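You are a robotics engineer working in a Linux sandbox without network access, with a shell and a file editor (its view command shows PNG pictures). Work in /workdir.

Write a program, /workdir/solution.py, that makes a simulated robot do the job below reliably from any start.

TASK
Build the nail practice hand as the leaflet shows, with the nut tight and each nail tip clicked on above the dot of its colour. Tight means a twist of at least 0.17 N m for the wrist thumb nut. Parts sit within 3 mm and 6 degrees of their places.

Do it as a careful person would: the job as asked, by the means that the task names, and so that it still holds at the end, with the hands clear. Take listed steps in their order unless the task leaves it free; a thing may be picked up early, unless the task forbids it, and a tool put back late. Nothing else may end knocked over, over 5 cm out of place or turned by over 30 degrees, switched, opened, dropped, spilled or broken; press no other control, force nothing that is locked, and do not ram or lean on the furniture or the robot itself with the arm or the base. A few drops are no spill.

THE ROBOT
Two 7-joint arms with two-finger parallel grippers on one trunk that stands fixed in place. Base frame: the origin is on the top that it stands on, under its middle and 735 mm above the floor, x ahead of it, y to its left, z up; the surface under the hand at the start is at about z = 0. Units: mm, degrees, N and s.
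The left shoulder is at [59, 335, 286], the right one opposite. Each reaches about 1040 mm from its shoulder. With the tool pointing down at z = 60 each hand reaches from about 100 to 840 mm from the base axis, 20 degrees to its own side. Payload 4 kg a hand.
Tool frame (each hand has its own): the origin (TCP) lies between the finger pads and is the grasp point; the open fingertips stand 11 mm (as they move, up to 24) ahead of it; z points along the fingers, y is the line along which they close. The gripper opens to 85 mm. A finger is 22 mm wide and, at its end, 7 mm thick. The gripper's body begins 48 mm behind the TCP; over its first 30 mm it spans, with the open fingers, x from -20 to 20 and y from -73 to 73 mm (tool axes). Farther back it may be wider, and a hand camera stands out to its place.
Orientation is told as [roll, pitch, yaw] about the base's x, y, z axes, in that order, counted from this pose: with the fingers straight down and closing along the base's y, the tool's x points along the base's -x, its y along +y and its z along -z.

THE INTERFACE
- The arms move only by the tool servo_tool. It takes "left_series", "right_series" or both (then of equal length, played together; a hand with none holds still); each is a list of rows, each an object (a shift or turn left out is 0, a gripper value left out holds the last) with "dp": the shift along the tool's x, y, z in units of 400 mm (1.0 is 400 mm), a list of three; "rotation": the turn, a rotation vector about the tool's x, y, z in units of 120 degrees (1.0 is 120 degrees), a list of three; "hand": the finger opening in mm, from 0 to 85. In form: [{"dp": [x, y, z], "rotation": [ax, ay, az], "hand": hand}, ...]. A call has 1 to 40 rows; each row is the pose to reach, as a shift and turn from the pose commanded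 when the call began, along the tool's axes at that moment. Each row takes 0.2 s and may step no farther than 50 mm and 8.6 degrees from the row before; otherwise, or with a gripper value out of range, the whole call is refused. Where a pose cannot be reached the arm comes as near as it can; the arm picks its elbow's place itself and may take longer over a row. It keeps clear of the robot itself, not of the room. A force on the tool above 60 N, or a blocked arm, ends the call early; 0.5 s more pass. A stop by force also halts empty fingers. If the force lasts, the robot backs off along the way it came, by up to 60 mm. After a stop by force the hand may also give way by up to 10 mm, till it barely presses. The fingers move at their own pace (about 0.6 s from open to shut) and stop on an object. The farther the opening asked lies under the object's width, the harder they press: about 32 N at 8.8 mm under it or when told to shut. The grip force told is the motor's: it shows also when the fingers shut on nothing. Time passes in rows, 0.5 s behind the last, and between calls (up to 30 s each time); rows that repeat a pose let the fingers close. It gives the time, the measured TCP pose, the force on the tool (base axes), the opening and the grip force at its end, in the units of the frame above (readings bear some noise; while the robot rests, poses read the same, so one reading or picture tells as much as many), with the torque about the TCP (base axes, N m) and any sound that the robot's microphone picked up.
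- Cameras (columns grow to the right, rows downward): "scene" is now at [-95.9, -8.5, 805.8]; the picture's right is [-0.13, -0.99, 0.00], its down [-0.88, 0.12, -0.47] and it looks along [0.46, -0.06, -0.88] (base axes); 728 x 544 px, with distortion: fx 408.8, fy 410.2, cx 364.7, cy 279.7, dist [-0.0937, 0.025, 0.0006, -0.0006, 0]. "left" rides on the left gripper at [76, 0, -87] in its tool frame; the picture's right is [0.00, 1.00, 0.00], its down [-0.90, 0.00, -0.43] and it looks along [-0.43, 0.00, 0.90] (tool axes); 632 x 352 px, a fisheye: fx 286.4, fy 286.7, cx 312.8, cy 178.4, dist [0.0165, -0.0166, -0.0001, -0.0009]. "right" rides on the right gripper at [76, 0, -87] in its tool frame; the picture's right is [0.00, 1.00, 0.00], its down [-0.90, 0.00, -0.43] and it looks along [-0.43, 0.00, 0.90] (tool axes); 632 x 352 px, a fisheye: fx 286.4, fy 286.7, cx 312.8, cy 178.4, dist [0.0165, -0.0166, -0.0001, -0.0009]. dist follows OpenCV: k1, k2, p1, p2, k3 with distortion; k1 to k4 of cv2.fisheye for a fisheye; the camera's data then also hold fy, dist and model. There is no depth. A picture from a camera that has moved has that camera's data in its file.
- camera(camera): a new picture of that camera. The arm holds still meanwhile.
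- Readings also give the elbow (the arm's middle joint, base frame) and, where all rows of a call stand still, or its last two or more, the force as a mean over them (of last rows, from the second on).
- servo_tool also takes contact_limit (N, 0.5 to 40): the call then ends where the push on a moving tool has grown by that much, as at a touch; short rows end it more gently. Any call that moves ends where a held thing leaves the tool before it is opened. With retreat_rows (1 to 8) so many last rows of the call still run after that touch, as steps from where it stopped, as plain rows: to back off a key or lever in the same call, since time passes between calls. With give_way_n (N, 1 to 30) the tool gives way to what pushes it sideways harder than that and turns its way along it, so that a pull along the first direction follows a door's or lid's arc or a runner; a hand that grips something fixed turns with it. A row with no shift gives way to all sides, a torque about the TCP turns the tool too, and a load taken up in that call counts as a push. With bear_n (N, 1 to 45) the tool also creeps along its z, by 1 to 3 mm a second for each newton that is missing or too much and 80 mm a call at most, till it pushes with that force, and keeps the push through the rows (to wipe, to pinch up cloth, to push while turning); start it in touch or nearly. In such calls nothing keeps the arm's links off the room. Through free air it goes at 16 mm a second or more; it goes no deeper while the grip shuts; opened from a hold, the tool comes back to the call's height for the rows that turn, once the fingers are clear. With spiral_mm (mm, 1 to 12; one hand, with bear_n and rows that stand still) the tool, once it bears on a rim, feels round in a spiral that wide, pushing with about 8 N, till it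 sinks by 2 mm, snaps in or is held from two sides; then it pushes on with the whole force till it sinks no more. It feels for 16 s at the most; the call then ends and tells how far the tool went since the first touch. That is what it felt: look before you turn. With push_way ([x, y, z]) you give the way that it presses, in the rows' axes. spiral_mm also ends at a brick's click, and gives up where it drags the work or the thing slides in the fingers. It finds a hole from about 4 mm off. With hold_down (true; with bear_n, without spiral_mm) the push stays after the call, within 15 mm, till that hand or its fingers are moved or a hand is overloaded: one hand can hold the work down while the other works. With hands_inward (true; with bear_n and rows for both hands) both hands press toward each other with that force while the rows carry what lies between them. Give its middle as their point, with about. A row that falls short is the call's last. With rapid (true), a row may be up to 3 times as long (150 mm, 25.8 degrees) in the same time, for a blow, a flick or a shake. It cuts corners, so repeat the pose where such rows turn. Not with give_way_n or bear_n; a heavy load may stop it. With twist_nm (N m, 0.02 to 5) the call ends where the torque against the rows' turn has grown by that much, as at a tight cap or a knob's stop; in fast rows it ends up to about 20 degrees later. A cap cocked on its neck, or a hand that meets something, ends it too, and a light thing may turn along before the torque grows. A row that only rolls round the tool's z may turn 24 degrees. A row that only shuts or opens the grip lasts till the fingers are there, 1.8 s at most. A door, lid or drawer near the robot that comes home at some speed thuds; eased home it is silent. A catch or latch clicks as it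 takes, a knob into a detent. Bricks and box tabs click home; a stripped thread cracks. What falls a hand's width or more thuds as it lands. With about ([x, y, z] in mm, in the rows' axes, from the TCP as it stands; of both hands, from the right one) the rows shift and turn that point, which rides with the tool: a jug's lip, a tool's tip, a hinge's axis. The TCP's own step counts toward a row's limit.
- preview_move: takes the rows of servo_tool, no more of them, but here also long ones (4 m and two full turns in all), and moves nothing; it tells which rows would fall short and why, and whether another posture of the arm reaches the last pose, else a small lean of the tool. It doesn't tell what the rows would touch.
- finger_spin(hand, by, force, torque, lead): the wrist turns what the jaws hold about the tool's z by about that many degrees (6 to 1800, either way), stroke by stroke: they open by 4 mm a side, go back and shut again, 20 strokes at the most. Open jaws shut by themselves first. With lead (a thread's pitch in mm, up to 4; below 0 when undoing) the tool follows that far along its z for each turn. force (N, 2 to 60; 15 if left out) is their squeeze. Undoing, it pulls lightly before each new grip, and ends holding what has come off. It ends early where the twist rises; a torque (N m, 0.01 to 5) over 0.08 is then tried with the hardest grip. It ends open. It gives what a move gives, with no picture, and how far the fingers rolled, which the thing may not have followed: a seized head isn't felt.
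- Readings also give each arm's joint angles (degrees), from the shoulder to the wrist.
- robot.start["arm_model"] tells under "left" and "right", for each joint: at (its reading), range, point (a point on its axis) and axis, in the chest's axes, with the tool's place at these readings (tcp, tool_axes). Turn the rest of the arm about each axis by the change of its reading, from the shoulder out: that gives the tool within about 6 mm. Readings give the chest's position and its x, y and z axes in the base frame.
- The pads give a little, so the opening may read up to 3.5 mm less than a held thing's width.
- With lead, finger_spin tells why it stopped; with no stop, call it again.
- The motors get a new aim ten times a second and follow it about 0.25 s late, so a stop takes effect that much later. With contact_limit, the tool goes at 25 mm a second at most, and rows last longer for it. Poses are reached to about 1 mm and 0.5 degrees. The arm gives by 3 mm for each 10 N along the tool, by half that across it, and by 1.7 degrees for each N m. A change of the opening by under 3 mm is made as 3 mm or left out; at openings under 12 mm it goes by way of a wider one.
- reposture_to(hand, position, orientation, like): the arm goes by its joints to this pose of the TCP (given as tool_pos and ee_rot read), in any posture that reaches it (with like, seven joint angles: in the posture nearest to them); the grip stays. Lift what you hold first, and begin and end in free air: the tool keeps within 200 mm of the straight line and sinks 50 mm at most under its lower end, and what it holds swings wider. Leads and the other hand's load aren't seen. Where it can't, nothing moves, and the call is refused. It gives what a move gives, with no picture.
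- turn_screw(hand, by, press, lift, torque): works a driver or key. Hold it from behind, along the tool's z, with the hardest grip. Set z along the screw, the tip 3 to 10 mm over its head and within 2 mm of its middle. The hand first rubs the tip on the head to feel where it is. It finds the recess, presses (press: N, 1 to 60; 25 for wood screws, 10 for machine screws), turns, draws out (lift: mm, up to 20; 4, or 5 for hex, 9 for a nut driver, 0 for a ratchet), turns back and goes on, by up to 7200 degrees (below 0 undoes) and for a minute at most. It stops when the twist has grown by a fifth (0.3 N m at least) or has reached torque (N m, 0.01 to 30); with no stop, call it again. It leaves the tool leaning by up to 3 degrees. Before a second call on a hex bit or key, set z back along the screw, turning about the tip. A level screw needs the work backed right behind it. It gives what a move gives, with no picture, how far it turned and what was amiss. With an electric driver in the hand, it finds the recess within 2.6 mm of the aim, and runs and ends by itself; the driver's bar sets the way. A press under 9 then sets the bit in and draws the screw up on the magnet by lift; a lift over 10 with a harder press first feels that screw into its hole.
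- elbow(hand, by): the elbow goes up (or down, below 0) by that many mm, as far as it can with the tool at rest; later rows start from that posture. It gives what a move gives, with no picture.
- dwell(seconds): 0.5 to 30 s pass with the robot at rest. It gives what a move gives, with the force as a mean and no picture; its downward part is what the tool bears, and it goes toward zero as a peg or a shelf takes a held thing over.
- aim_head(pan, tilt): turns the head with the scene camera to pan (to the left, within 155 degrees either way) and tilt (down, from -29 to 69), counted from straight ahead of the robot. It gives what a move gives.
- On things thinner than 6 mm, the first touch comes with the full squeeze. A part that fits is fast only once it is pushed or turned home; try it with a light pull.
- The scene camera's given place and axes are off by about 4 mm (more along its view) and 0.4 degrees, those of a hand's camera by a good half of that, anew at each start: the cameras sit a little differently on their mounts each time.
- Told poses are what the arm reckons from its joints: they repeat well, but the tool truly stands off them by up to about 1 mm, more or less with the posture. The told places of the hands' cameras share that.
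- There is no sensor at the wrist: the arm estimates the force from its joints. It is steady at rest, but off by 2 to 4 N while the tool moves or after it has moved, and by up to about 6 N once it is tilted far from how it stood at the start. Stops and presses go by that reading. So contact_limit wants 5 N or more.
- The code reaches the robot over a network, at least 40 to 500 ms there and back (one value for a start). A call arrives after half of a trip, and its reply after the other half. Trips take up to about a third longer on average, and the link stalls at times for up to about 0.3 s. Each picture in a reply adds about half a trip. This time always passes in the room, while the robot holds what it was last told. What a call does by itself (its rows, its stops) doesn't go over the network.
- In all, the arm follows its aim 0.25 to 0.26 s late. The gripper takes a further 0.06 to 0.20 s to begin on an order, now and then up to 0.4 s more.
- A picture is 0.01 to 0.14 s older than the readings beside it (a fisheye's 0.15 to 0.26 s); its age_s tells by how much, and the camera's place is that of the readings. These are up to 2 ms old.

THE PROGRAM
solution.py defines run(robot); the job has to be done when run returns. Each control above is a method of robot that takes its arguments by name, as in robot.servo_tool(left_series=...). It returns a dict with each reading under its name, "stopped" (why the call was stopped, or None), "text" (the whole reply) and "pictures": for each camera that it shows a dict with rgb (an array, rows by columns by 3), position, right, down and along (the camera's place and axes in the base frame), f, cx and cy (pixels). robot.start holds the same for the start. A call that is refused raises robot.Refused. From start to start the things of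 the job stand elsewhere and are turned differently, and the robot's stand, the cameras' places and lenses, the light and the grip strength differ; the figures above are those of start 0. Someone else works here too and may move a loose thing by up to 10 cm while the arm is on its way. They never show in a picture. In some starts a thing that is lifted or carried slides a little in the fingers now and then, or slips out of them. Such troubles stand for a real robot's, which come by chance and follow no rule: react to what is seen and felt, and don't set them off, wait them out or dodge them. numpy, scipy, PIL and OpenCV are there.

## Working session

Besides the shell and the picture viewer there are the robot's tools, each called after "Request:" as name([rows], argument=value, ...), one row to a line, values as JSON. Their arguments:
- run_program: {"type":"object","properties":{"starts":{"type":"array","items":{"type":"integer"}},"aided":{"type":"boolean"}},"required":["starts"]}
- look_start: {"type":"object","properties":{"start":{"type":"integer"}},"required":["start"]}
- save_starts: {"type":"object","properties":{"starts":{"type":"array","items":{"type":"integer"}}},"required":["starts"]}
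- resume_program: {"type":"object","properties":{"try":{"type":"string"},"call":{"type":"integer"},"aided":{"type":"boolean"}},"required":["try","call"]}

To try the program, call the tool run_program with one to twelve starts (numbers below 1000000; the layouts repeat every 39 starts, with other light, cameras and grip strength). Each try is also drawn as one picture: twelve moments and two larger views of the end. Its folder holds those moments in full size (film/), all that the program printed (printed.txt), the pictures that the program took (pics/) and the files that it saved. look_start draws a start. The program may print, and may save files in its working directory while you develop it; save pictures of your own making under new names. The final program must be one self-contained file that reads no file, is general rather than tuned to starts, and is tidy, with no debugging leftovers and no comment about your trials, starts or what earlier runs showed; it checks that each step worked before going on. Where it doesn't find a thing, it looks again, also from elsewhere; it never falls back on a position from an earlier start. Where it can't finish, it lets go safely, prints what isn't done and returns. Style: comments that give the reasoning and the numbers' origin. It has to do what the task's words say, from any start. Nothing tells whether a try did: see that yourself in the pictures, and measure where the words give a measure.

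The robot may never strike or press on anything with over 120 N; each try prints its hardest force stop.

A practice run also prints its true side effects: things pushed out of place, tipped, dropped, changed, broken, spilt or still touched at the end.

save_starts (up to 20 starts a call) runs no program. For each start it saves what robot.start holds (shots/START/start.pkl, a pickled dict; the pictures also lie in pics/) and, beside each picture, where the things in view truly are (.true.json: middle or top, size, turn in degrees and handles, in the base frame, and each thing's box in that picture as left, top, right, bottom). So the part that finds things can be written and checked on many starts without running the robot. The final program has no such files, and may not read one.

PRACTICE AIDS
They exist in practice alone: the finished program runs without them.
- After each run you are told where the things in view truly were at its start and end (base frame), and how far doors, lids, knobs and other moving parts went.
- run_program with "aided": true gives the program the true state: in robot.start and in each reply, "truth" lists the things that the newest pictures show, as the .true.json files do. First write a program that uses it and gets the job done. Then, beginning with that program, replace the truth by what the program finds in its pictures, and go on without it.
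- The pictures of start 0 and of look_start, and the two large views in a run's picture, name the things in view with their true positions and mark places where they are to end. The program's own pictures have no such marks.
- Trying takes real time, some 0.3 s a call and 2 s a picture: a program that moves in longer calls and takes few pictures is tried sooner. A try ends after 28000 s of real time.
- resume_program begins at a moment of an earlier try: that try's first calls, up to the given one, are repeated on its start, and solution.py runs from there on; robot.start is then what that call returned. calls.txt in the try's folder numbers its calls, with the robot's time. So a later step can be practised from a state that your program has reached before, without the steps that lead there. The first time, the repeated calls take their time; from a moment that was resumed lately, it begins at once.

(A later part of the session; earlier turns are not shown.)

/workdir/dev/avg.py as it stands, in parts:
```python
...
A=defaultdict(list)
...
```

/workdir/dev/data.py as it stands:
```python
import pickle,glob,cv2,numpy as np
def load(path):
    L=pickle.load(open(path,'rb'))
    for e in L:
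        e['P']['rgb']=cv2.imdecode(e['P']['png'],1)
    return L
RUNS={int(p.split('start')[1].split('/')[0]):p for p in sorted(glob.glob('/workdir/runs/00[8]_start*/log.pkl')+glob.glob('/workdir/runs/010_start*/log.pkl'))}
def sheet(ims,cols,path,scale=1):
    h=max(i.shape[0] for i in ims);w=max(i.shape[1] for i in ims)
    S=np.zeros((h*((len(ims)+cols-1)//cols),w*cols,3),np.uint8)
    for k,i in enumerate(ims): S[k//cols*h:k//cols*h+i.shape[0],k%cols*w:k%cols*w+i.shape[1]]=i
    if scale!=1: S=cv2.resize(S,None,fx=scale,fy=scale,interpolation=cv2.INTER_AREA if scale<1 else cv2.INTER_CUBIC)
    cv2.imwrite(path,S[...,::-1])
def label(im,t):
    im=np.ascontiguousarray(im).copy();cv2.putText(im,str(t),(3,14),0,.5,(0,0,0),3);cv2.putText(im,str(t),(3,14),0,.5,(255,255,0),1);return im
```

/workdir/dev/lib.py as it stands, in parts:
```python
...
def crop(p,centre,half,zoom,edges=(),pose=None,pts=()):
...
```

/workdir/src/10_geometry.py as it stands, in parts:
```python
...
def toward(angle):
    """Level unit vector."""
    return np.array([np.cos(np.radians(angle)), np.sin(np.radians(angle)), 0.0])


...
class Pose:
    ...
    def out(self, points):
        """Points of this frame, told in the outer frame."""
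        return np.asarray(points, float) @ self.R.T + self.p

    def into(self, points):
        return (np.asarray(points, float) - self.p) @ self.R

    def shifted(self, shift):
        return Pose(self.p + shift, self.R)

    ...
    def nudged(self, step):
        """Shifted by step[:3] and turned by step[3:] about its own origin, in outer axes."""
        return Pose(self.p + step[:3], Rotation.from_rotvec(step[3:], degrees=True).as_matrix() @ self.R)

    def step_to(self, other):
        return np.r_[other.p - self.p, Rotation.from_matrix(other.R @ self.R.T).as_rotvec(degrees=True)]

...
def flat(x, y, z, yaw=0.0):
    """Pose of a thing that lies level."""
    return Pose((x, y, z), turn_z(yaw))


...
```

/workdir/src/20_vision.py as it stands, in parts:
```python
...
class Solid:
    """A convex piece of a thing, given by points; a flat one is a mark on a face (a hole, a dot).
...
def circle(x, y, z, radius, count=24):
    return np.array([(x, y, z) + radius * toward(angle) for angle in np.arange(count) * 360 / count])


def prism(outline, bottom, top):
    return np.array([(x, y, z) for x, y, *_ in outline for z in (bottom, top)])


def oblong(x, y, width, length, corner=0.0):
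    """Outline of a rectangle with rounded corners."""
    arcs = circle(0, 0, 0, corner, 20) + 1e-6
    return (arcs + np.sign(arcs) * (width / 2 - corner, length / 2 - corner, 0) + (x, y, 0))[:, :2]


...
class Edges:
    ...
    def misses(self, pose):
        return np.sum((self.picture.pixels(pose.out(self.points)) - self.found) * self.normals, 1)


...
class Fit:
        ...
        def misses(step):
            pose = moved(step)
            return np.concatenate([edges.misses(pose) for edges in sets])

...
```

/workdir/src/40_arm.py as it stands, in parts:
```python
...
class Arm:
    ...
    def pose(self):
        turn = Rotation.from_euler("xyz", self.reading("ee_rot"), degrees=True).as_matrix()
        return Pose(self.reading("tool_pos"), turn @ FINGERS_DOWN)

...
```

View /workdir/tmp/a.png

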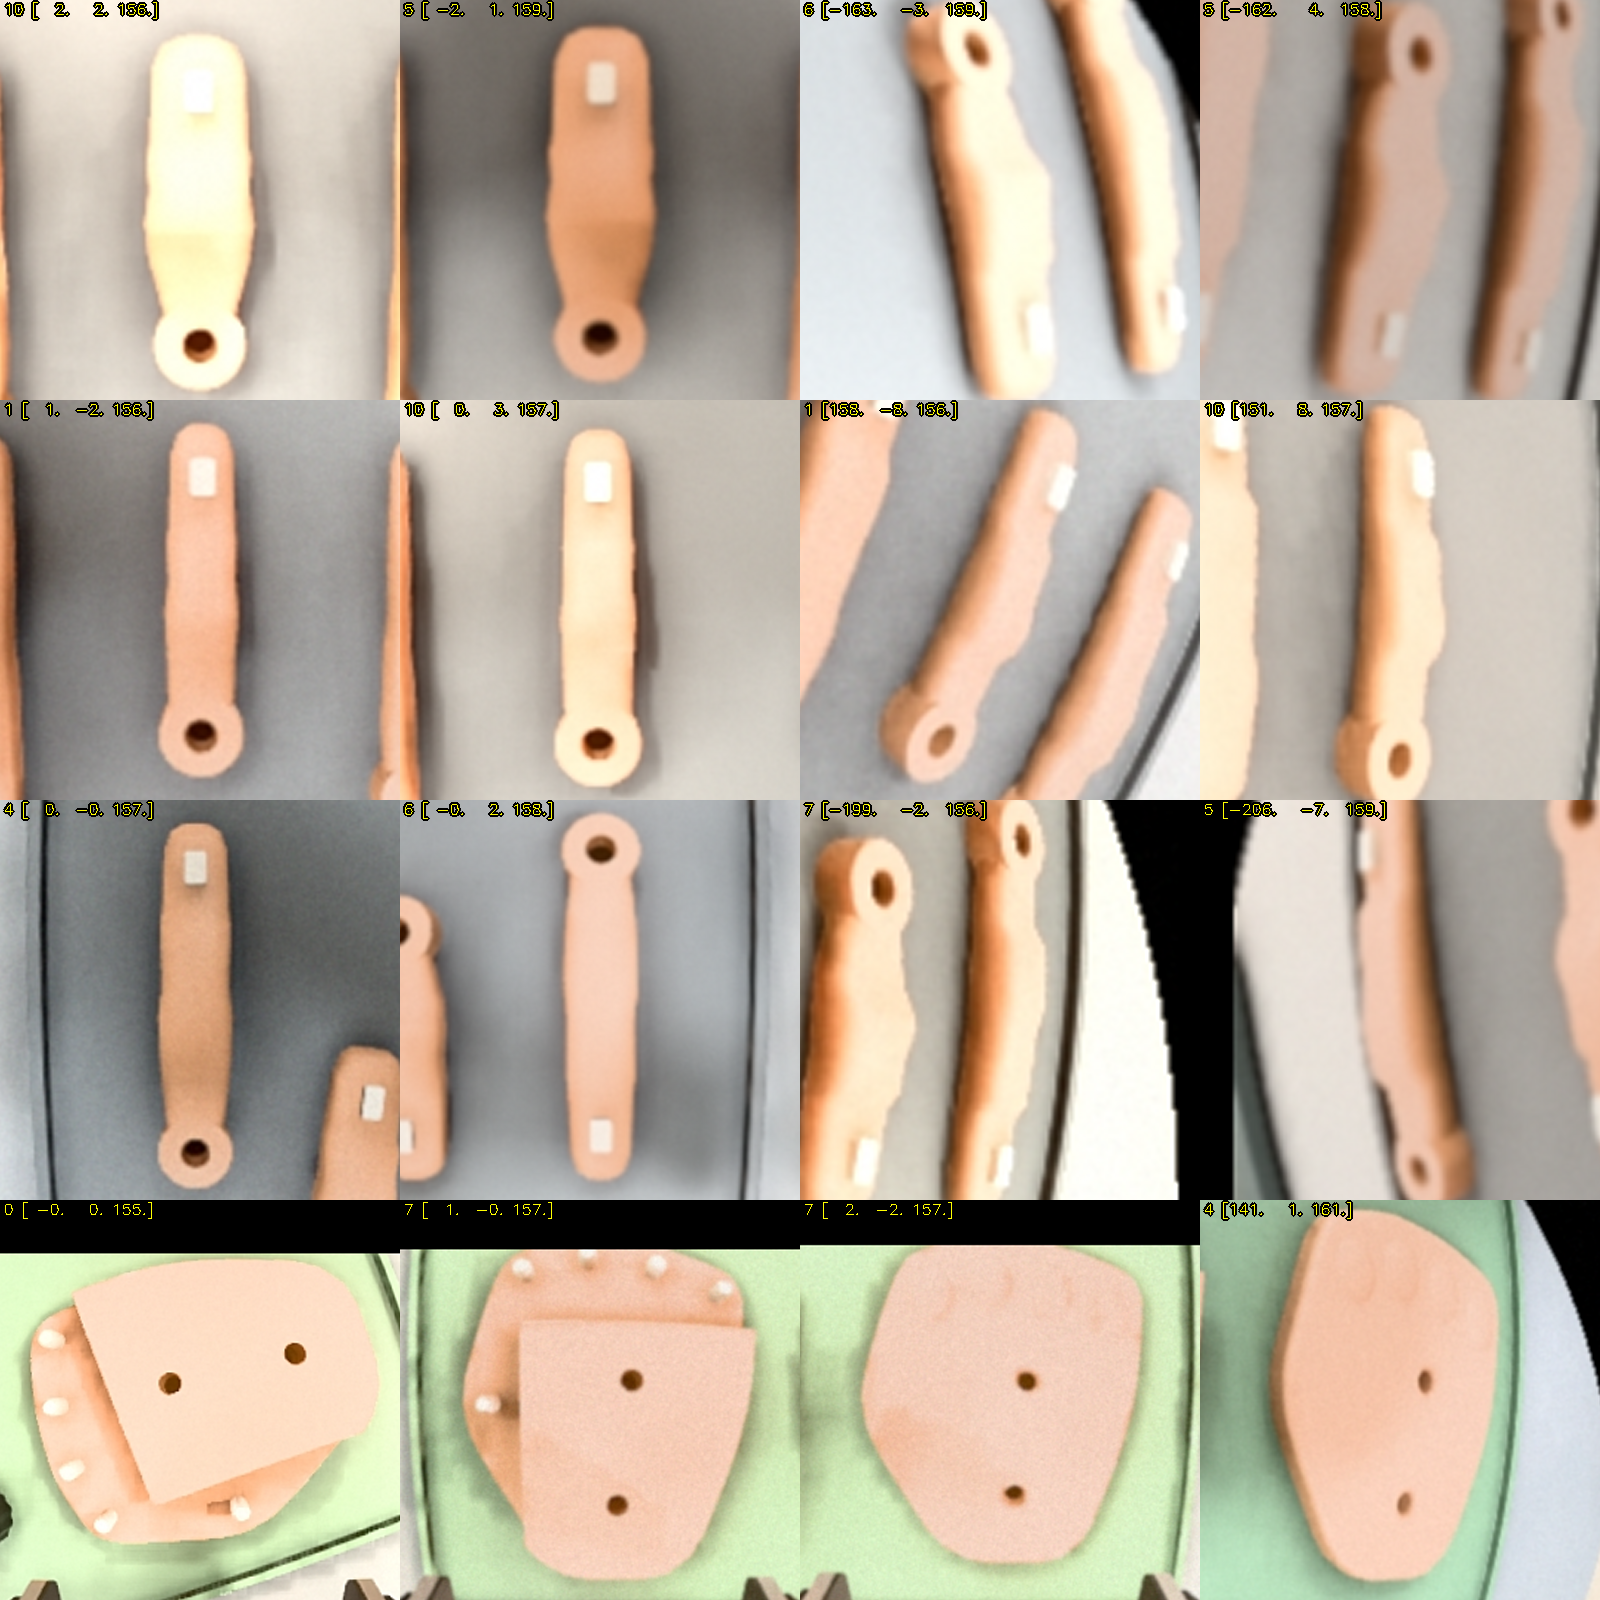

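View /workdir/tmp/b.png

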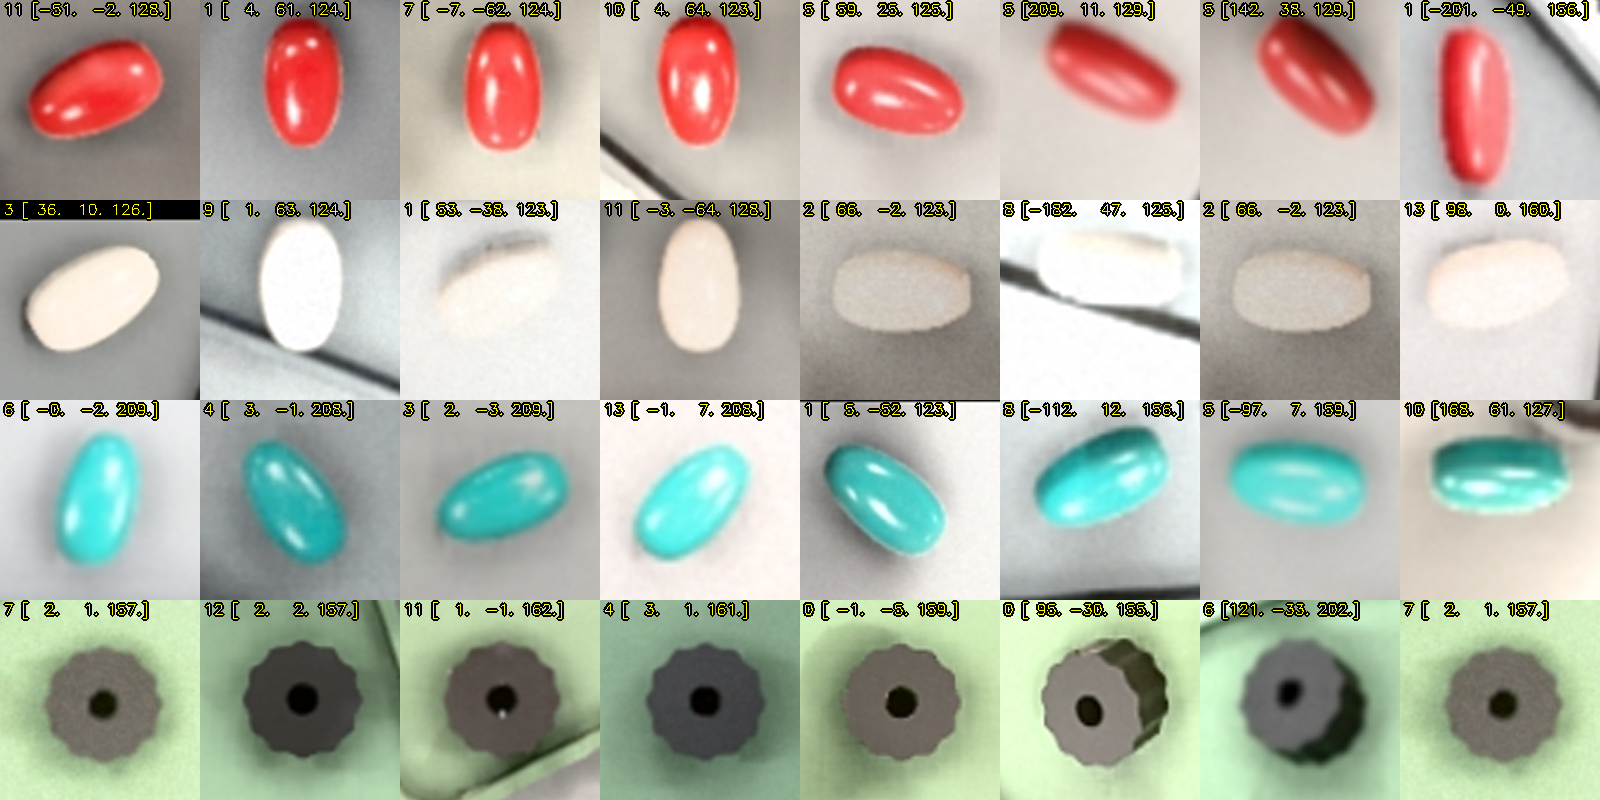

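```bash
cd /workdir/dev && cat > shapefit.py <<'E'
from avg import *
np.set_printoptions(precision=2,suppress=True,linewidth=170)
SKIN=(1.07,-.43,-.43);HOLE=(-.3,-.1,0);PEG=(-.4,0,.7);DARK=(-.1,-.3,-.1)
NT={'red':(.6,-.3,-.3),'pink':(.8,-.7,-.1),'purple':(.2,-.7,.5),'teal':(-.7,.4,.3),'white':(.2,.2,.1)}
def section(y,w,h,q): return [(s*w*a,y,h*b) for s in(1,-1) for a,b in((q['w0'],0),(1,q['b1']),(q['a2'],.85),(q['a3'],1))]
def finger(q,L,W):
    r=L/2-q['ring'];k=W/2;t=-L/2+q['tip']
    y1=r-q['k1']-q['k1L']*(L-89);y2=r-q['k2']-q['k2L']*(L-89)
    return [(prism(circle(0,r,0,q['R']),0,q['hr']),SKIN,1),
      (section(r-6,q['wn']+q['wnW']*(W-18),q['hn'],q)+section(y1,k*q['w1'],q['h1'],q)+section(y2,k*q['w2'],q['h2'],q),SKIN,1),
      (section(y2,k*q['w2'],q['hb'],q)+section(t+7,k*q['w3'],q['hb'],q)+section(t+2,k*q['w4'],q['h4'],q)+section(t,k*q['w5'],q['h5'],q),SKIN,1),
      (circle(0,r,q['hr'],q['hole']),HOLE,2),(prism(oblong(0,-L/2+q['ty'],q['tw'],q['tl']),q['hb'],q['th']),PEG,2)]
QF=dict(ring=8.5,R=8.4,hr=12,hole=3.5,tip=0,k1=21,k1L=0,k2=37,k2L=.9,wn=7,wnW=.1,hn=12,w1=1,h1=16,w2=.93,h2=15.5,hb=11.5,w3=.85,w4=.7,h4=10,w5=.35,h5=8,w0=.9,b1=.5,a2=.8,a3=.45,ty=12,tw=5,tl=8,th=14.5)
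YS=[12,11.3,9.5,6,1,-4,-8,-10.5,-12]
def nail(q,c):
    o=np.array([(s*q[f'w{i}'],y*q['len']/24) for i,y in enumerate(YS) for s in(1,-1)])
    P=[np.c_[o*(q['s0'],q['s0']),0*o[:,0]]]
    for j,z in enumerate((q['z1'],q['z2'],8)): P.append(np.c_[o*((1,1),(.8,.88),(q['sx'],q['sy']))[j]+(0,(0,q['o2'],q['o3'])[j]),z+(q['sl'] if j<2 else 0)*o[:,1]/12])
    return [(np.vstack(P),NT[c],1)]
QN=dict(len=24,s0=1,z1=4,z2=6.5,sx=.3,sy=.5,o2=0,o3=1,sl=0,**{f'w{i}':w for i,w in enumerate((2,3.8,5.3,6.5,7,6.6,5.2,3.6,1.2))})
OUT=np.array([(-14,59),(-22,58),(-30,51),(-34,42),(-39,29),(-46,0),(-48.5,-25),(-48.5,-41),(-45,-47),(-40,-50),(-20,-56),(7,-59),(30,-54.5),(36,-48),(43,-28),(49.5,-2),(48,9),(40,27),(30,43),(22,53),(10,59)],float)
def outl(q): return OUT*(1+np.array([q[f'r{i}'] for i in range(len(OUT))])/np.linalg.norm(OUT,axis=1))[:,None]
def palm(q):
    o=outl(q);blk=np.vstack([o[[19,20,0,1,2,3,4,5]],[(q['bx0'],q['by']),(q['bx'],q['by']),(q['bx'],q['by1'])]])
    return [(prism(o,0,q['hp']),SKIN,1),(prism(blk,0,q['hb']),SKIN,1)]+[(circle(q['hx']+dx,q['hy']+dy,q['hb'],q['hole']),HOLE,2) for dx,dy in((0,0),(q['dx'],q['dy']))]+[(np.vstack([prism(circle(q[f'px{i}'],q[f'py{i}'],0,q['pr'],16),q['hp'],q['ph']),circle(q[f'px{i}'],q[f'py{i}'],q['pt'],q['pr2'],8)]),PEG,1) for i in range(5)]
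QR={f'r{i}':0 for i in range(len(OUT))}
QP=dict(QR,hp=12,hb=24,bx0=-48.5,by=-26.3,bx=26.5,by1=47,hx=-8.7,hy=-7,dx=4,dy=40,hole=3.3,pr=2.8,ph=20,pt=23,pr2=1,**{f'p{a}{i}':v for i,p in enumerate([(37,0),(26.5,-45),(5.5,-49),(-16,-45),(-38,-39)]) for a,v in zip('xy',p)})
def back(q):
    o=outl(q);return [(np.vstack([prism(o,0,q['hw']),prism(o*q['top'],q['hb'],q['hb'])]),SKIN,1)]+[(circle(q['hx']+dx,q['hy']+dy,q['hb'],q['hole']),HOLE,2) for dx,dy in((0,0),(q['dx'],q['dy']))]
QB=dict(QR,hw=8,top=.97,hb=11,hx=-8.7,hy=-7,dx=4,dy=40,hole=3.3)
def nut(q): return [(prism(circle(0,0,0,q['R']),0,q['h']),DARK,1),(circle(0,0,q['h'],q['hole']),(-.3,-.3,-.3),2)]
QU=dict(R=12,h=14,hole=3.1)
def optimise(q0,groups,limit=230,iters=5,most=60,sd={}):
    keys=list(q0);x=np.array([q0[k] for k in keys],float);x0=x.copy();V=[]
    s0=np.array([sd.get(k,.15 if abs(q0[k])<=1.01 and k not in QR and k not in('tip','o2','o3','sl','pr2') else 2) for k in keys])
    for n,mk in groups:
        c=[a for a in A[n] if np.linalg.norm(a[2])<limit and a[2][2]>.6*np.linalg.norm(a[2])]
        V+=[[mk,a[3],a[4],a[4],a[0]] for a in c[::len(c)//most+1]]
    SP=np.array([1,1,.7,.1,.1,1.])
    for it in range(iters):
        q=dict(zip(keys,x));H=np.diag(s0**-2.);g=(x-x0)/s0**2;rr=[];cache={};used=0
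        for v in V:
            mk,p,T,cur,s=v
            if mk not in cache:
                raw=mk(q);cache[mk]=([np.array(r[0],float) for r in raw],[Solid(*r) for r in raw],[[np.array(r[0],float) for r in mk(dict(q,**{k:q[k]+.01}))] for k in keys])
            raw,S,pert=cache[mk]
            f=fit([p],S,T,SP,reach=2.5);v[3]=f
            if f.match<(.3 if it<2 else .5) or f.seen<.7 or np.linalg.norm(f.pose.p-T.p)>3: continue
            e=f.edges[0];eye=f.pose.into(p.camera.p);D=np.zeros((len(keys),len(e.points),3));used+=1
            for k in set(e.pieces):
                m=e.pieces==k;R=raw[k];rays=R-eye;ax=rays.mean(0)/np.linalg.norm(rays.mean(0));u=np.cross(ax,[1,.1,0]);u/=np.linalg.norm(u)
                a=cv2.convexHull(np.float32(1000*(rays@np.stack([u,np.cross(ax,u)],1))/(rays@ax)[:,None]),returnPoints=False)[:,0];b=np.roll(a,-1)
                d=R[b]-R[a];t=np.clip(np.einsum('nkc,kc->nk',e.points[m][:,None]-R[a],d)/((d*d).sum(1)+1e-9),0,1)
                j=np.linalg.norm(R[a]+t[...,None]*d-e.points[m][:,None],axis=2).argmin(1);t=t[np.arange(len(j)),j][:,None]
                dP=np.array([pp[k]-R for pp in pert]);D[:,m]=dP[:,a[j]]*(1-t)+dP[:,b[j]]*t
            r=e.misses(f.pose);G=np.stack([(e.misses(f.pose.shifted(.01*f.pose.R[:,i]))-r)/.01 for i in range(3)],1)
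            J=np.einsum('knc,nc->nk',D,G)/.01;Jp=np.stack([(e.misses(f.pose.nudged(.01*d))-r)/.01 for d in np.eye(6)],1)
            w=e.weights/(1+(r/.7)**2)**2;st=T.step_to(f.pose)
            Hp=(Jp.T*w)@Jp+np.diag(SP**-2);gp=(Jp.T*w)@r+st/SP**2;C=(J.T*w)@Jp
            H=H+(J.T*w)@J-C@np.linalg.solve(Hp,C.T);g=g+(J.T*w)@r-C@np.linalg.solve(Hp,gp);rr.append(np.median(np.abs(r)))
        x=x-np.linalg.solve(H,g);print(it,used,len(V),'median miss',np.median(rr).round(3),'match',np.median([v[3].match for v in V]).round(2))
    print({k:round(float(a),2) for k,a in zip(keys,x)});print('sd>.15',{k:round(float(a),2) for k,a in zip(keys,np.sqrt(np.diag(np.linalg.inv(H)))) if a>.15})
    return dict(zip(keys,x)),V
def show(V,half,n,zoom=400):
    V=[v for v in V if v[3].seen>.8];return [label(crop(v[1],v[3].pose.p+[0,0,8],half,zoom,v[3].edges,v[3].pose),f'{v[4]} {v[3].match:.2f}') for v in V[::max(len(V)//n,1)][:n]]
if __name__=='__main__':
    ims=[]
    q,V=optimise(QF,[('practice thumb',lambda q:finger(q,71,22)),('practice little finger',lambda q:finger(q,75,18)),('practice finger',lambda q:finger(q,89,18)),('practice long finger',lambda q:finger(q,103,18))],most=25);ims+=show(V,50,4)
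    q,V=optimise(QP,[('palm piece',palm)],280);ims+=show(V,75,4);print(outl(q).round(1).tolist())
    q,V=optimise(QB,[('hand back piece',back)],280);ims+=show(V,75,2);print(outl(q).round(1).tolist())
    q,V=optimise(QU,[('wrist thumb nut',nut)],280);ims+=show(V,25,2)
    q,V=optimise(QN,[(c+' nail tip',(lambda q,c=c:nail(q,c))) for c in('red','pink','purple','teal')],200,iters=7);ims+=show(V,18,4)
    sheet(ims,4,'../tmp/a.png')
E
time python3 shapefit.py
```

```text
Traceback (most recent call last):
  File "/workdir/dev/shapefit.py", line 68, in <module>
    q,V=optimise(QF,[('practice thumb',lambda q:finger(q,71,22)),('practice little finger',lambda q:finger(q,75,18)),('practice finger',lambda q:finger(q,89,18)),('practice long finger',lambda q:finger(q,103,18))],most=25);ims+=show(V,50,4)
        ~~~~~~~~^^^^^^^^^^^^^^^^^^^^^^^^^^^^^^^^^^^^^^^^^^^^^^^^^^^^^^^^^^^^^^^^^^^^^^^^^^^^^^^^^^^^^^^^^^^^^^^^^^^^^^^^^^^^^^^^^^^^^^^^^^^^^^^^^^^^^^^^^^^^^^^^^^^^^^^^^^^^^^^^^^^^^^^^^^^^^^^^^^^^^^^^^^^^^^^^^^^^^^^^^^^^^^
  File "/workdir/dev/shapefit.py", line 45, in optimise
    raw=mk(q);cache[mk]=([np.array(r[0],float) for r in raw],[Solid(*r) for r in raw],[[np.array(r[0],float) for r in mk(dict(q,**{k:q[k]+.01}))] for k in keys])
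                                                              ~~~~~^^^^
  File "/workdir/src/20_vision.py", line 17, in __init__
    hull = ConvexHull(self.points)
  File "scipy/spatial/_qhull.pyx", line 2492, in scipy.spatial._qhull.ConvexHull.__init__
  File "scipy/spatial/_qhull.pyx", line 356, in scipy.spatial._qhull._Qhull.__init__
scipy.spatial._qhull.QhullError: QH6013 qhull input error: input is less than 3-dimensional since all points have the same x coordinate  2.5

While executing:  | qhull i Qt
Options selected for Qhull 2020.2.r 2020/08/31:
  run-id 1456925855  incidence  Qtriangulate  _pre-merge  _zero-centrum
  _max-width  3  Error-roundoff 2.7e-14  _one-merge 1.9e-13
  _near-inside 9.5e-13  Visible-distance 5.4e-14  U-max-coplanar 5.4e-14
  Width-outside 1.1e-13  _wide-facet 3.2e-13  _maxoutside 2.2e-13


real	0m2.240s
user	0m2.099s
sys	0m0.344s
```

```bash
cd /workdir && python3 - <<'E'
s=open('src/20_vision.py').read()
s=s.replace('''    arcs = circle(0, 0, 0, corner, 20) + 1e-6
    return (arcs + np.sign(arcs) * (width / 2 - corner, length / 2 - corner, 0) + (x, y, 0))[:, :2]''','''    arcs = np.array([toward(angle)[:2] for angle in range(9, 360, 18)])
    return (x, y) + corner * arcs + np.sign(arcs) * (width / 2 - corner, length / 2 - corner)''')
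open('src/20_vision.py','w').write(s)
E
cd dev; time python3 shapefit.py
```

```text
0 59 88 median miss 0.775 match 0.62
1 59 88 median miss 0.513 match 0.73
2 59 88 median miss 0.414 match 0.76
3 59 88 median miss 0.364 match 0.79
4 59 88 median miss 0.324 match 0.81
{'ring': 8.21, 'R': 9.21, 'hr': 9.97, 'hole': 3.29, 'tip': -0.32, 'k1': 23.66, 'k1L': 0.09, 'k2': 37.49, 'k2L': 0.86, 'wn': 7.37, 'wnW': 0.1, 'hn': 11.01, 'w1': 0.99, 'h1': 16.04, 'w2': 0.96, 'h2': 16.6, 'hb': 11.5, 'w3': 0.85, 'w4': 0.68, 'h4': 8.91, 'w5': 0.4, 'h5': 6.08, 'w0': 0.88, 'b1': 0.56, 'a2': 0.72, 'a3': 0.32, 'ty': 12.49, 'tw': 5.12, 'tl': 8.07, 'th': 12.09}
sd>.15 {'tip': 0.16, 'k1': 0.45, 'k2': 0.32, 'hn': 0.3, 'h1': 0.26, 'h2': 0.31, 'h4': 0.31, 'h5': 0.39}
0 28 35 median miss 0.542 match 0.7
1 28 35 median miss 0.396 match 0.77
2 28 35 median miss 0.311 match 0.82
3 28 35 median miss 0.277 match 0.84
4 28 35 median miss 0.273 match 0.84
{'r0': 0.86, 'r1': -0.13, 'r2': -0.21, 'r3': -0.04, 'r4': -0.3, 'r5': 0.68, 'r6': 0.28, 'r7': 0.11, 'r8': -0.11, 'r9': 0.15, 'r10': 0.34, 'r11': 0.85, 'r12': 0.68, 'r13': 1.28, 'r14': 1.26, 'r15': 1.21, 'r16': 0.68, 'r17': -0.02, 'r18': 0.11, 'r19': 0.68, 'r20': 0.63, 'hp': 9.59, 'hb': 22.38, 'bx0': -48.91, 'by': -25.98, 'bx': 27.43, 'by1': 47.24, 'hx': -8.12, 'hy': -6.83, 'dx': 4.14, 'dy': 40.25, 'hole': 3.33, 'pr': 2.85, 'ph': 20.76, 'pt': 22.22, 'pr2': 1.97, 'px0': 39.24, 'py0': 0.05, 'px1': 27.19, 'py1': -45.18, 'px2': 5.95, 'py2': -49.25, 'px3': -16.2, 'py3': -46.14, 'px4': -38.34, 'py4': -39.08}
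sd>.15 {'r0': 0.18, 'r1': 0.16, 'r2': 0.2, 'r3': 0.2, 'r4': 0.18, 'r5': 0.17, 'r6': 0.25, 'r7': 0.24, 'r8': 0.21, 'r9': 0.2, 'r10': 0.17, 'r11': 0.18, 'r12': 0.21, 'r13': 0.26, 'r14': 0.21, 'r15': 0.21, 'r16': 0.21, 'r17': 0.23, 'r18': 0.28, 'r19': 0.22, 'r20': 0.18, 'hp': 0.18, 'bx0': 0.18, 'by': 0.23, 'bx': 0.19, 'by1': 0.33, 'ph': 0.19, 'pt': 0.49, 'pr2': 0.44, 'px0': 0.17, 'px1': 0.19, 'px2': 0.19, 'px3': 0.18, 'py3': 0.15, 'px4': 0.18, 'py4': 0.17}
[[-14.2, 59.8], [-22.0, 57.9], [-29.9, 50.8], [-34.0, 42.0], [-38.8, 28.8], [-46.7, 0.0], [-48.7, -25.1], [-48.6, -41.1], [-44.9, -46.9], [-40.1, -50.1], [-20.1, -56.3], [7.1, -59.8], [30.3, -55.1], [36.8, -49.0], [44.1, -28.7], [50.7, -2.0], [48.7, 9.1], [40.0, 27.0], [30.1, 43.1], [22.3, 53.6], [10.1, 59.6]]
0 24 36 median miss 0.721 match 0.62
1 24 36 median miss 0.331 match 0.83
2 24 36 median miss 0.238 match 0.91
3 24 36 median miss 0.23 match 0.93
4 24 36 median miss 0.226 match 0.93
{'r0': 0.13, 'r1': -0.6, 'r2': -0.02, 'r3': 0.37, 'r4': 0.0, 'r5': 0.93, 'r6': 0.73, 'r7': 0.66, 'r8': -0.07, 'r9': -0.15, 'r10': 0.09, 'r11': 0.36, 'r12': 0.05, 'r13': 0.35, 'r14': 0.46, 'r15': 0.3, 'r16': -0.01, 'r17': -0.94, 'r18': -0.93, 'r19': -0.38, 'r20': -0.16, 'hw': 8.0, 'top': 1.01, 'hb': 9.05, 'hx': -8.62, 'hy': -6.72, 'dx': 3.95, 'dy': 40.09, 'hole': 3.3}
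sd>.15 {'r0': 0.34, 'r1': 0.37, 'r2': 0.37, 'r3': 0.36, 'r4': 0.31, 'r5': 0.29, 'r6': 0.35, 'r7': 0.39, 'r8': 0.35, 'r9': 0.32, 'r10': 0.28, 'r11': 0.28, 'r12': 0.27, 'r13': 0.3, 'r14': 0.25, 'r15': 0.25, 'r16': 0.26, 'r17': 0.25, 'r18': 0.27, 'r19': 0.29, 'r20': 0.33, 'hw': 2.0, 'hb': 0.28, 'hx': 0.18, 'hy': 0.17}
[[-14.0, 59.1], [-21.8, 57.4], [-30.0, 51.0], [-34.2, 42.3], [-39.0, 29.0], [-46.9, 0.0], [-49.1, -25.3], [-49.0, -41.4], [-45.0, -46.9], [-39.9, -49.9], [-20.0, -56.1], [7.0, -59.4], [30.0, -54.5], [36.2, -48.3], [43.4, -28.3], [49.8, -2.0], [48.0, 9.0], [39.2, 26.5], [29.5, 42.2], [21.9, 52.6], [10.0, 58.8]]
0 18 30 median miss 0.373 match 0.81
1 18 30 median miss 0.382 match 0.8
2 18 30 median miss 0.352 match 0.81
3 18 30 median miss 0.354 match 0.81
4 18 30 median miss 0.358 match 0.81
{'R': 12.2, 'h': 13.64, 'hole': 3.17}
sd>.15 {'h': 0.27}
0 130 200 median miss 0.263 match 0.87
1 130 200 median miss 0.236 match 0.9
2 130 200 median miss 0.229 match 0.9
3 130 200 median miss 0.221 match 0.9
4 130 200 median miss 0.209 match 0.91
5 130 200 median miss 0.21 match 0.91
6 130 200 median miss 0.215 match 0.91
{'len': 24.1, 's0': 0.99, 'z1': 4.97, 'z2': 6.75, 'sx': 0.3, 'sy': 0.5, 'o2': 0.27, 'o3': 1.0, 'sl': -0.03, 'w0': 1.47, 'w1': 3.35, 'w2': 5.17, 'w3': 6.53, 'w4': 7.01, 'w5': 6.46, 'w6': 5.22, 'w7': 3.79, 'w8': 1.63}
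sd>.15 {'o3': 2.0, 'w0': 0.24}
real	0m34.513s
user	0m34.393s
sys	0m0.344s
```

View /workdir/tmp/a.png

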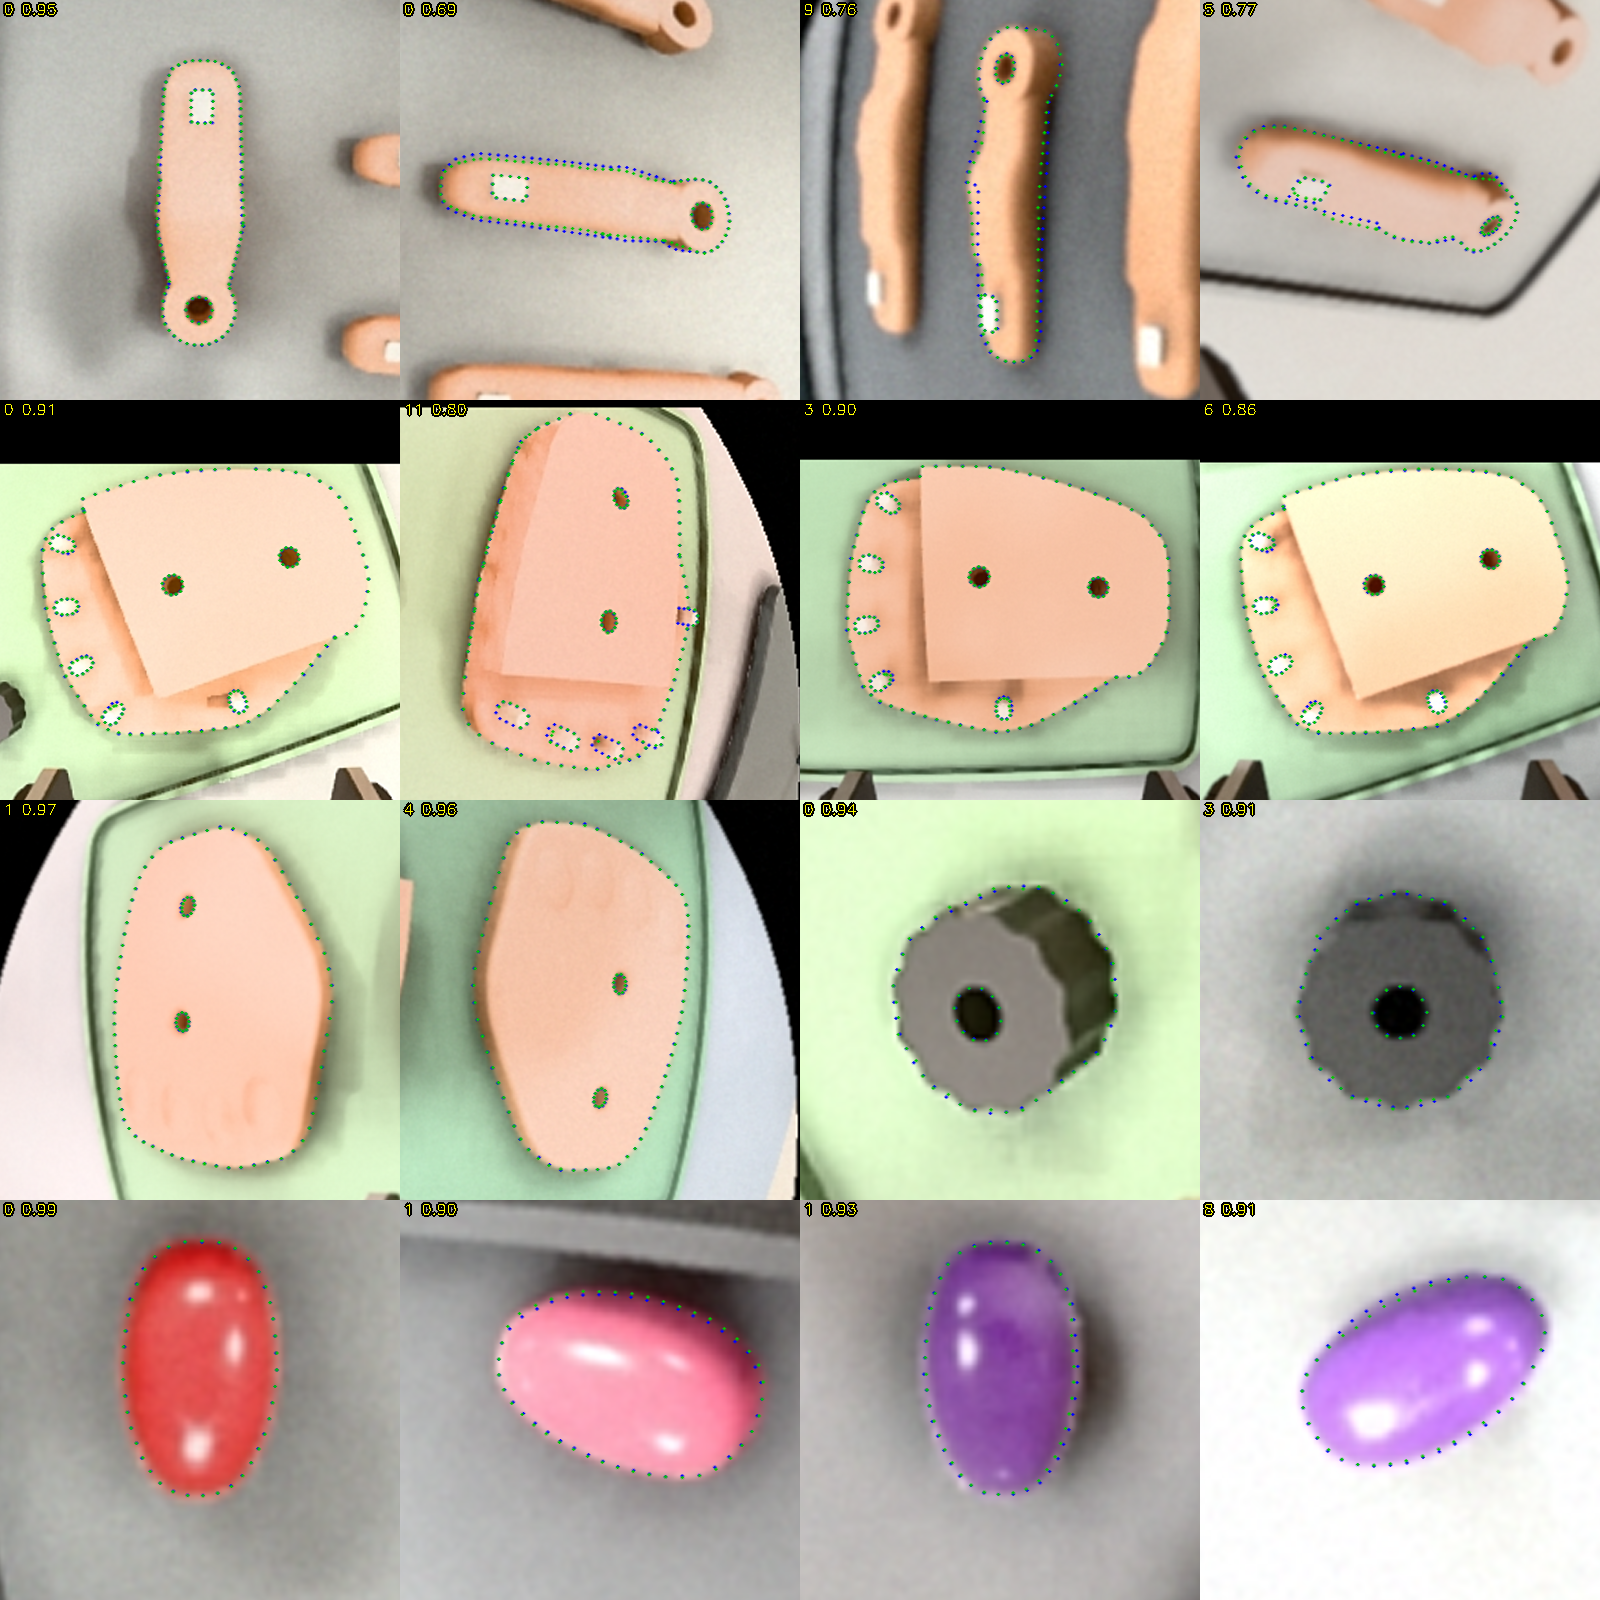

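```bash
cd /workdir/dev && cat > sf2.py <<'E'
from shapefit import *
QF.update({'ring': 8.5, 'R': 9.1, 'hr': 10, 'hole': 3.29, 'tip': -0.1, 'k1': 23.66, 'k1L': 0.09, 'k2': 37.49, 'k2L': 0.86, 'wn': 7.37, 'wnW': 0.1, 'hn': 11.01, 'w1': 1., 'h1': 16.04, 'w2': 0.96, 'h2': 16., 'hb': 9.5, 'w3': 0.85, 'w4': 0.68, 'h4': 8.5, 'w5': 0.4, 'h5': 6.08, 'w0': 0.88, 'b1': 0.56, 'a2': 0.72, 'a3': 0.32, 'ty': 12.49, 'tw': 5.12, 'tl': 8.07, 'th': 12.09,'W0':22,'W1':16,'W2':18,'W3':18,'L0':71,'L1':75,'L2':89,'L3':103})
G=[(n,(lambda q,i=i:finger(q,q[f'L{i}'],q[f'W{i}']))) for i,n in enumerate(['practice thumb','practice little finger','practice finger','practice long finger'])]
q,V=optimise(QF,G,most=40,iters=6,sd={'w1':.001,'tip':.001,'L0':.3,'L1':.3,'L2':.3,'L3':.3})
sheet(show(V,50,8),4,'../tmp/a.png')
QN.update({'len': 24.1, 's0': 0.99, 'z1': 4.97, 'z2': 6.75, 'o2': 0.27, 'w0': 1.47, 'w1': 3.35, 'w2': 5.17, 'w3': 6.53, 'w4': 7.01, 'w5': 6.46, 'w6': 5.22, 'w7': 3.79, 'w8': 1.63})
for c in NT:
    S=[Solid(*r) for r in nail(QN,c)];out=[]
    for s,tag,v,p,T in A[c+' nail tip']:
        if np.linalg.norm(v)>215 or v[2]<.8*np.linalg.norm(v): continue
        sc=[]
        for flip in(0,180):
            f=fit([p],S,T*flat(0,0,0,flip),[2,2,1,.1,.1,5],reach=3)
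            if f.seen<.9: break
            e=f.edges[0];m=e.misses(f.pose);m-=np.median(m);sc.append(np.sqrt(np.sum(e.weights*np.minimum(m**2,.5))/max(e.weights.sum(),1)))
        else: out.append((sc[1]/max(sc[0],1e-3),s,round(np.linalg.norm(v)),round(np.degrees(np.arccos(v[2]/np.linalg.norm(v)))),round(sc[0],2),round(f.match,2)))
    out.sort();print(c,len(out),'ratio median',np.median([o[0] for o in out]).round(2),[tuple(round(float(x),2) for x in o) for o in out[:6]])
E
time python3 sf2.py
```

```text
0 70 114 median miss 0.327 match 0.79
1 70 114 median miss 0.27 match 0.84
2 70 114 median miss 0.264 match 0.86
3 70 114 median miss 0.247 match 0.87
4 70 114 median miss 0.243 match 0.88
5 70 114 median miss 0.249 match 0.88
{'ring': 8.18, 'R': 9.22, 'hr': 9.85, 'hole': 3.3, 'tip': -0.1, 'k1': 24.9, 'k1L': 0.1, 'k2': 37.91, 'k2L': 0.85, 'wn': 7.54, 'wnW': 0.1, 'hn': 10.68, 'w1': 1.0, 'h1': 16.94, 'w2': 0.99, 'h2': 16.81, 'hb': 11.51, 'w3': 0.87, 'w4': 0.7, 'h4': 9.25, 'w5': 0.43, 'h5': 6.27, 'w0': 0.87, 'b1': 0.57, 'a2': 0.68, 'a3': 0.25, 'ty': 12.59, 'tw': 5.14, 'tl': 8.09, 'th': 11.91, 'W0': 21.72, 'W1': 15.44, 'W2': 17.62, 'W3': 17.78, 'L0': 71.03, 'L1': 74.99, 'L2': 89.13, 'L3': 103.1}
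sd>.15 {'k1': 0.39, 'k2': 0.27, 'hn': 0.3, 'h1': 0.26, 'h2': 0.31, 'h4': 0.29, 'h5': 0.32, 'L1': 0.15, 'L2': 0.16, 'L3': 0.16}
red 21 ratio median 2.81 [(1.61, 9.0, 194.0, 36.0, 0.27, 0.86), (1.65, 9.0, 149.0, 33.0, 0.3, 0.84), (1.82, 2.0, 140.0, 28.0, 0.31, 0.77), (1.89, 9.0, 197.0, 37.0, 0.25, 0.87), (2.12, 13.0, 189.0, 33.0, 0.21, 0.84), (2.4, 6.0, 144.0, 28.0, 0.22, 0.8)]
pink 23 ratio median 1.4 [(0.8, 7.0, 182.0, 31.0, 0.62, 0.69), (0.83, 10.0, 141.0, 29.0, 0.62, 0.65), (0.86, 9.0, 151.0, 35.0, 0.57, 0.72), (0.92, 6.0, 197.0, 36.0, 0.57, 0.67), (0.95, 5.0, 181.0, 29.0, 0.47, 0.76), (1.01, 12.0, 143.0, 28.0, 0.49, 0.72)]
purple 24 ratio median 2.51 [(1.44, 5.0, 187.0, 32.0, 0.34, 0.79), (1.51, 8.0, 154.0, 36.0, 0.32, 0.8), (1.76, 7.0, 178.0, 29.0, 0.23, 0.92), (1.76, 3.0, 186.0, 31.0, 0.22, 0.92), (1.8, 2.0, 140.0, 28.0, 0.29, 0.77), (1.88, 9.0, 142.0, 29.0, 0.28, 0.74)]
teal 22 ratio median 1.91 [(1.06, 7.0, 136.0, 25.0, 0.46, 0.79), (1.08, 10.0, 146.0, 32.0, 0.46, 0.73), (1.29, 7.0, 139.0, 27.0, 0.42, 0.65), (1.3, 9.0, 146.0, 30.0, 0.33, 0.8), (1.32, 11.0, 147.0, 30.0, 0.36, 0.74), (1.42, 5.0, 186.0, 32.0, 0.31, 0.9)]
white 23 ratio median 1.12 [(0.93, 10.0, 141.0, 28.0, 0.49, 0.71), (0.99, 1.0, 139.0, 28.0, 0.37, 0.29), (1.01, 4.0, 145.0, 28.0, 0.47, 0.76), (1.02, 9.0, 139.0, 27.0, 0.51, 0.68), (1.03, 12.0, 157.0, 36.0, 0.48, 0.62), (1.03, 1.0, 143.0, 30.0, 0.39, 0.31)]
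real	0m16.930s
user	0m16.908s
sys	0m0.236s
```

```bash
cd /workdir/dev && cat > sf3.py <<'E'
from shapefit import *
import lib
QN.update({'len': 24.1, 's0': 0.99, 'z1': 4.97, 'z2': 6.75, 'o2': 0.27, 'w0': 1.47, 'w1': 3.35, 'w2': 5.17, 'w3': 6.53, 'w4': 7.01, 'w5': 6.46, 'w6': 5.22, 'w7': 3.79, 'w8': 1.63})
ims=[]
for c in ('pink','teal','white'):
    S=[Solid(*r) for r in nail(QN,c)];out=[]
    for s,tag,v,p,T in A[c+' nail tip']:
        if np.linalg.norm(v)>160 or v[2]<.8*np.linalg.norm(v): continue
        f=fit([p],S,T,[2,2,1,.1,.1,5],reach=3)
        if f.seen<.9: continue
        out.append((f.match,label(crop(p,f.pose.p+[0,0,4],17,320,f.edges,f.pose),f'{s} {v.round()} {f.match:.2f}')))
    out.sort(key=lambda o:o[0]);ims+=[o[1] for o in out[:5]]
sheet(ims,5,'../tmp/a.png')
E
python3 sf3.py && echo ok
```

```text
ok
```

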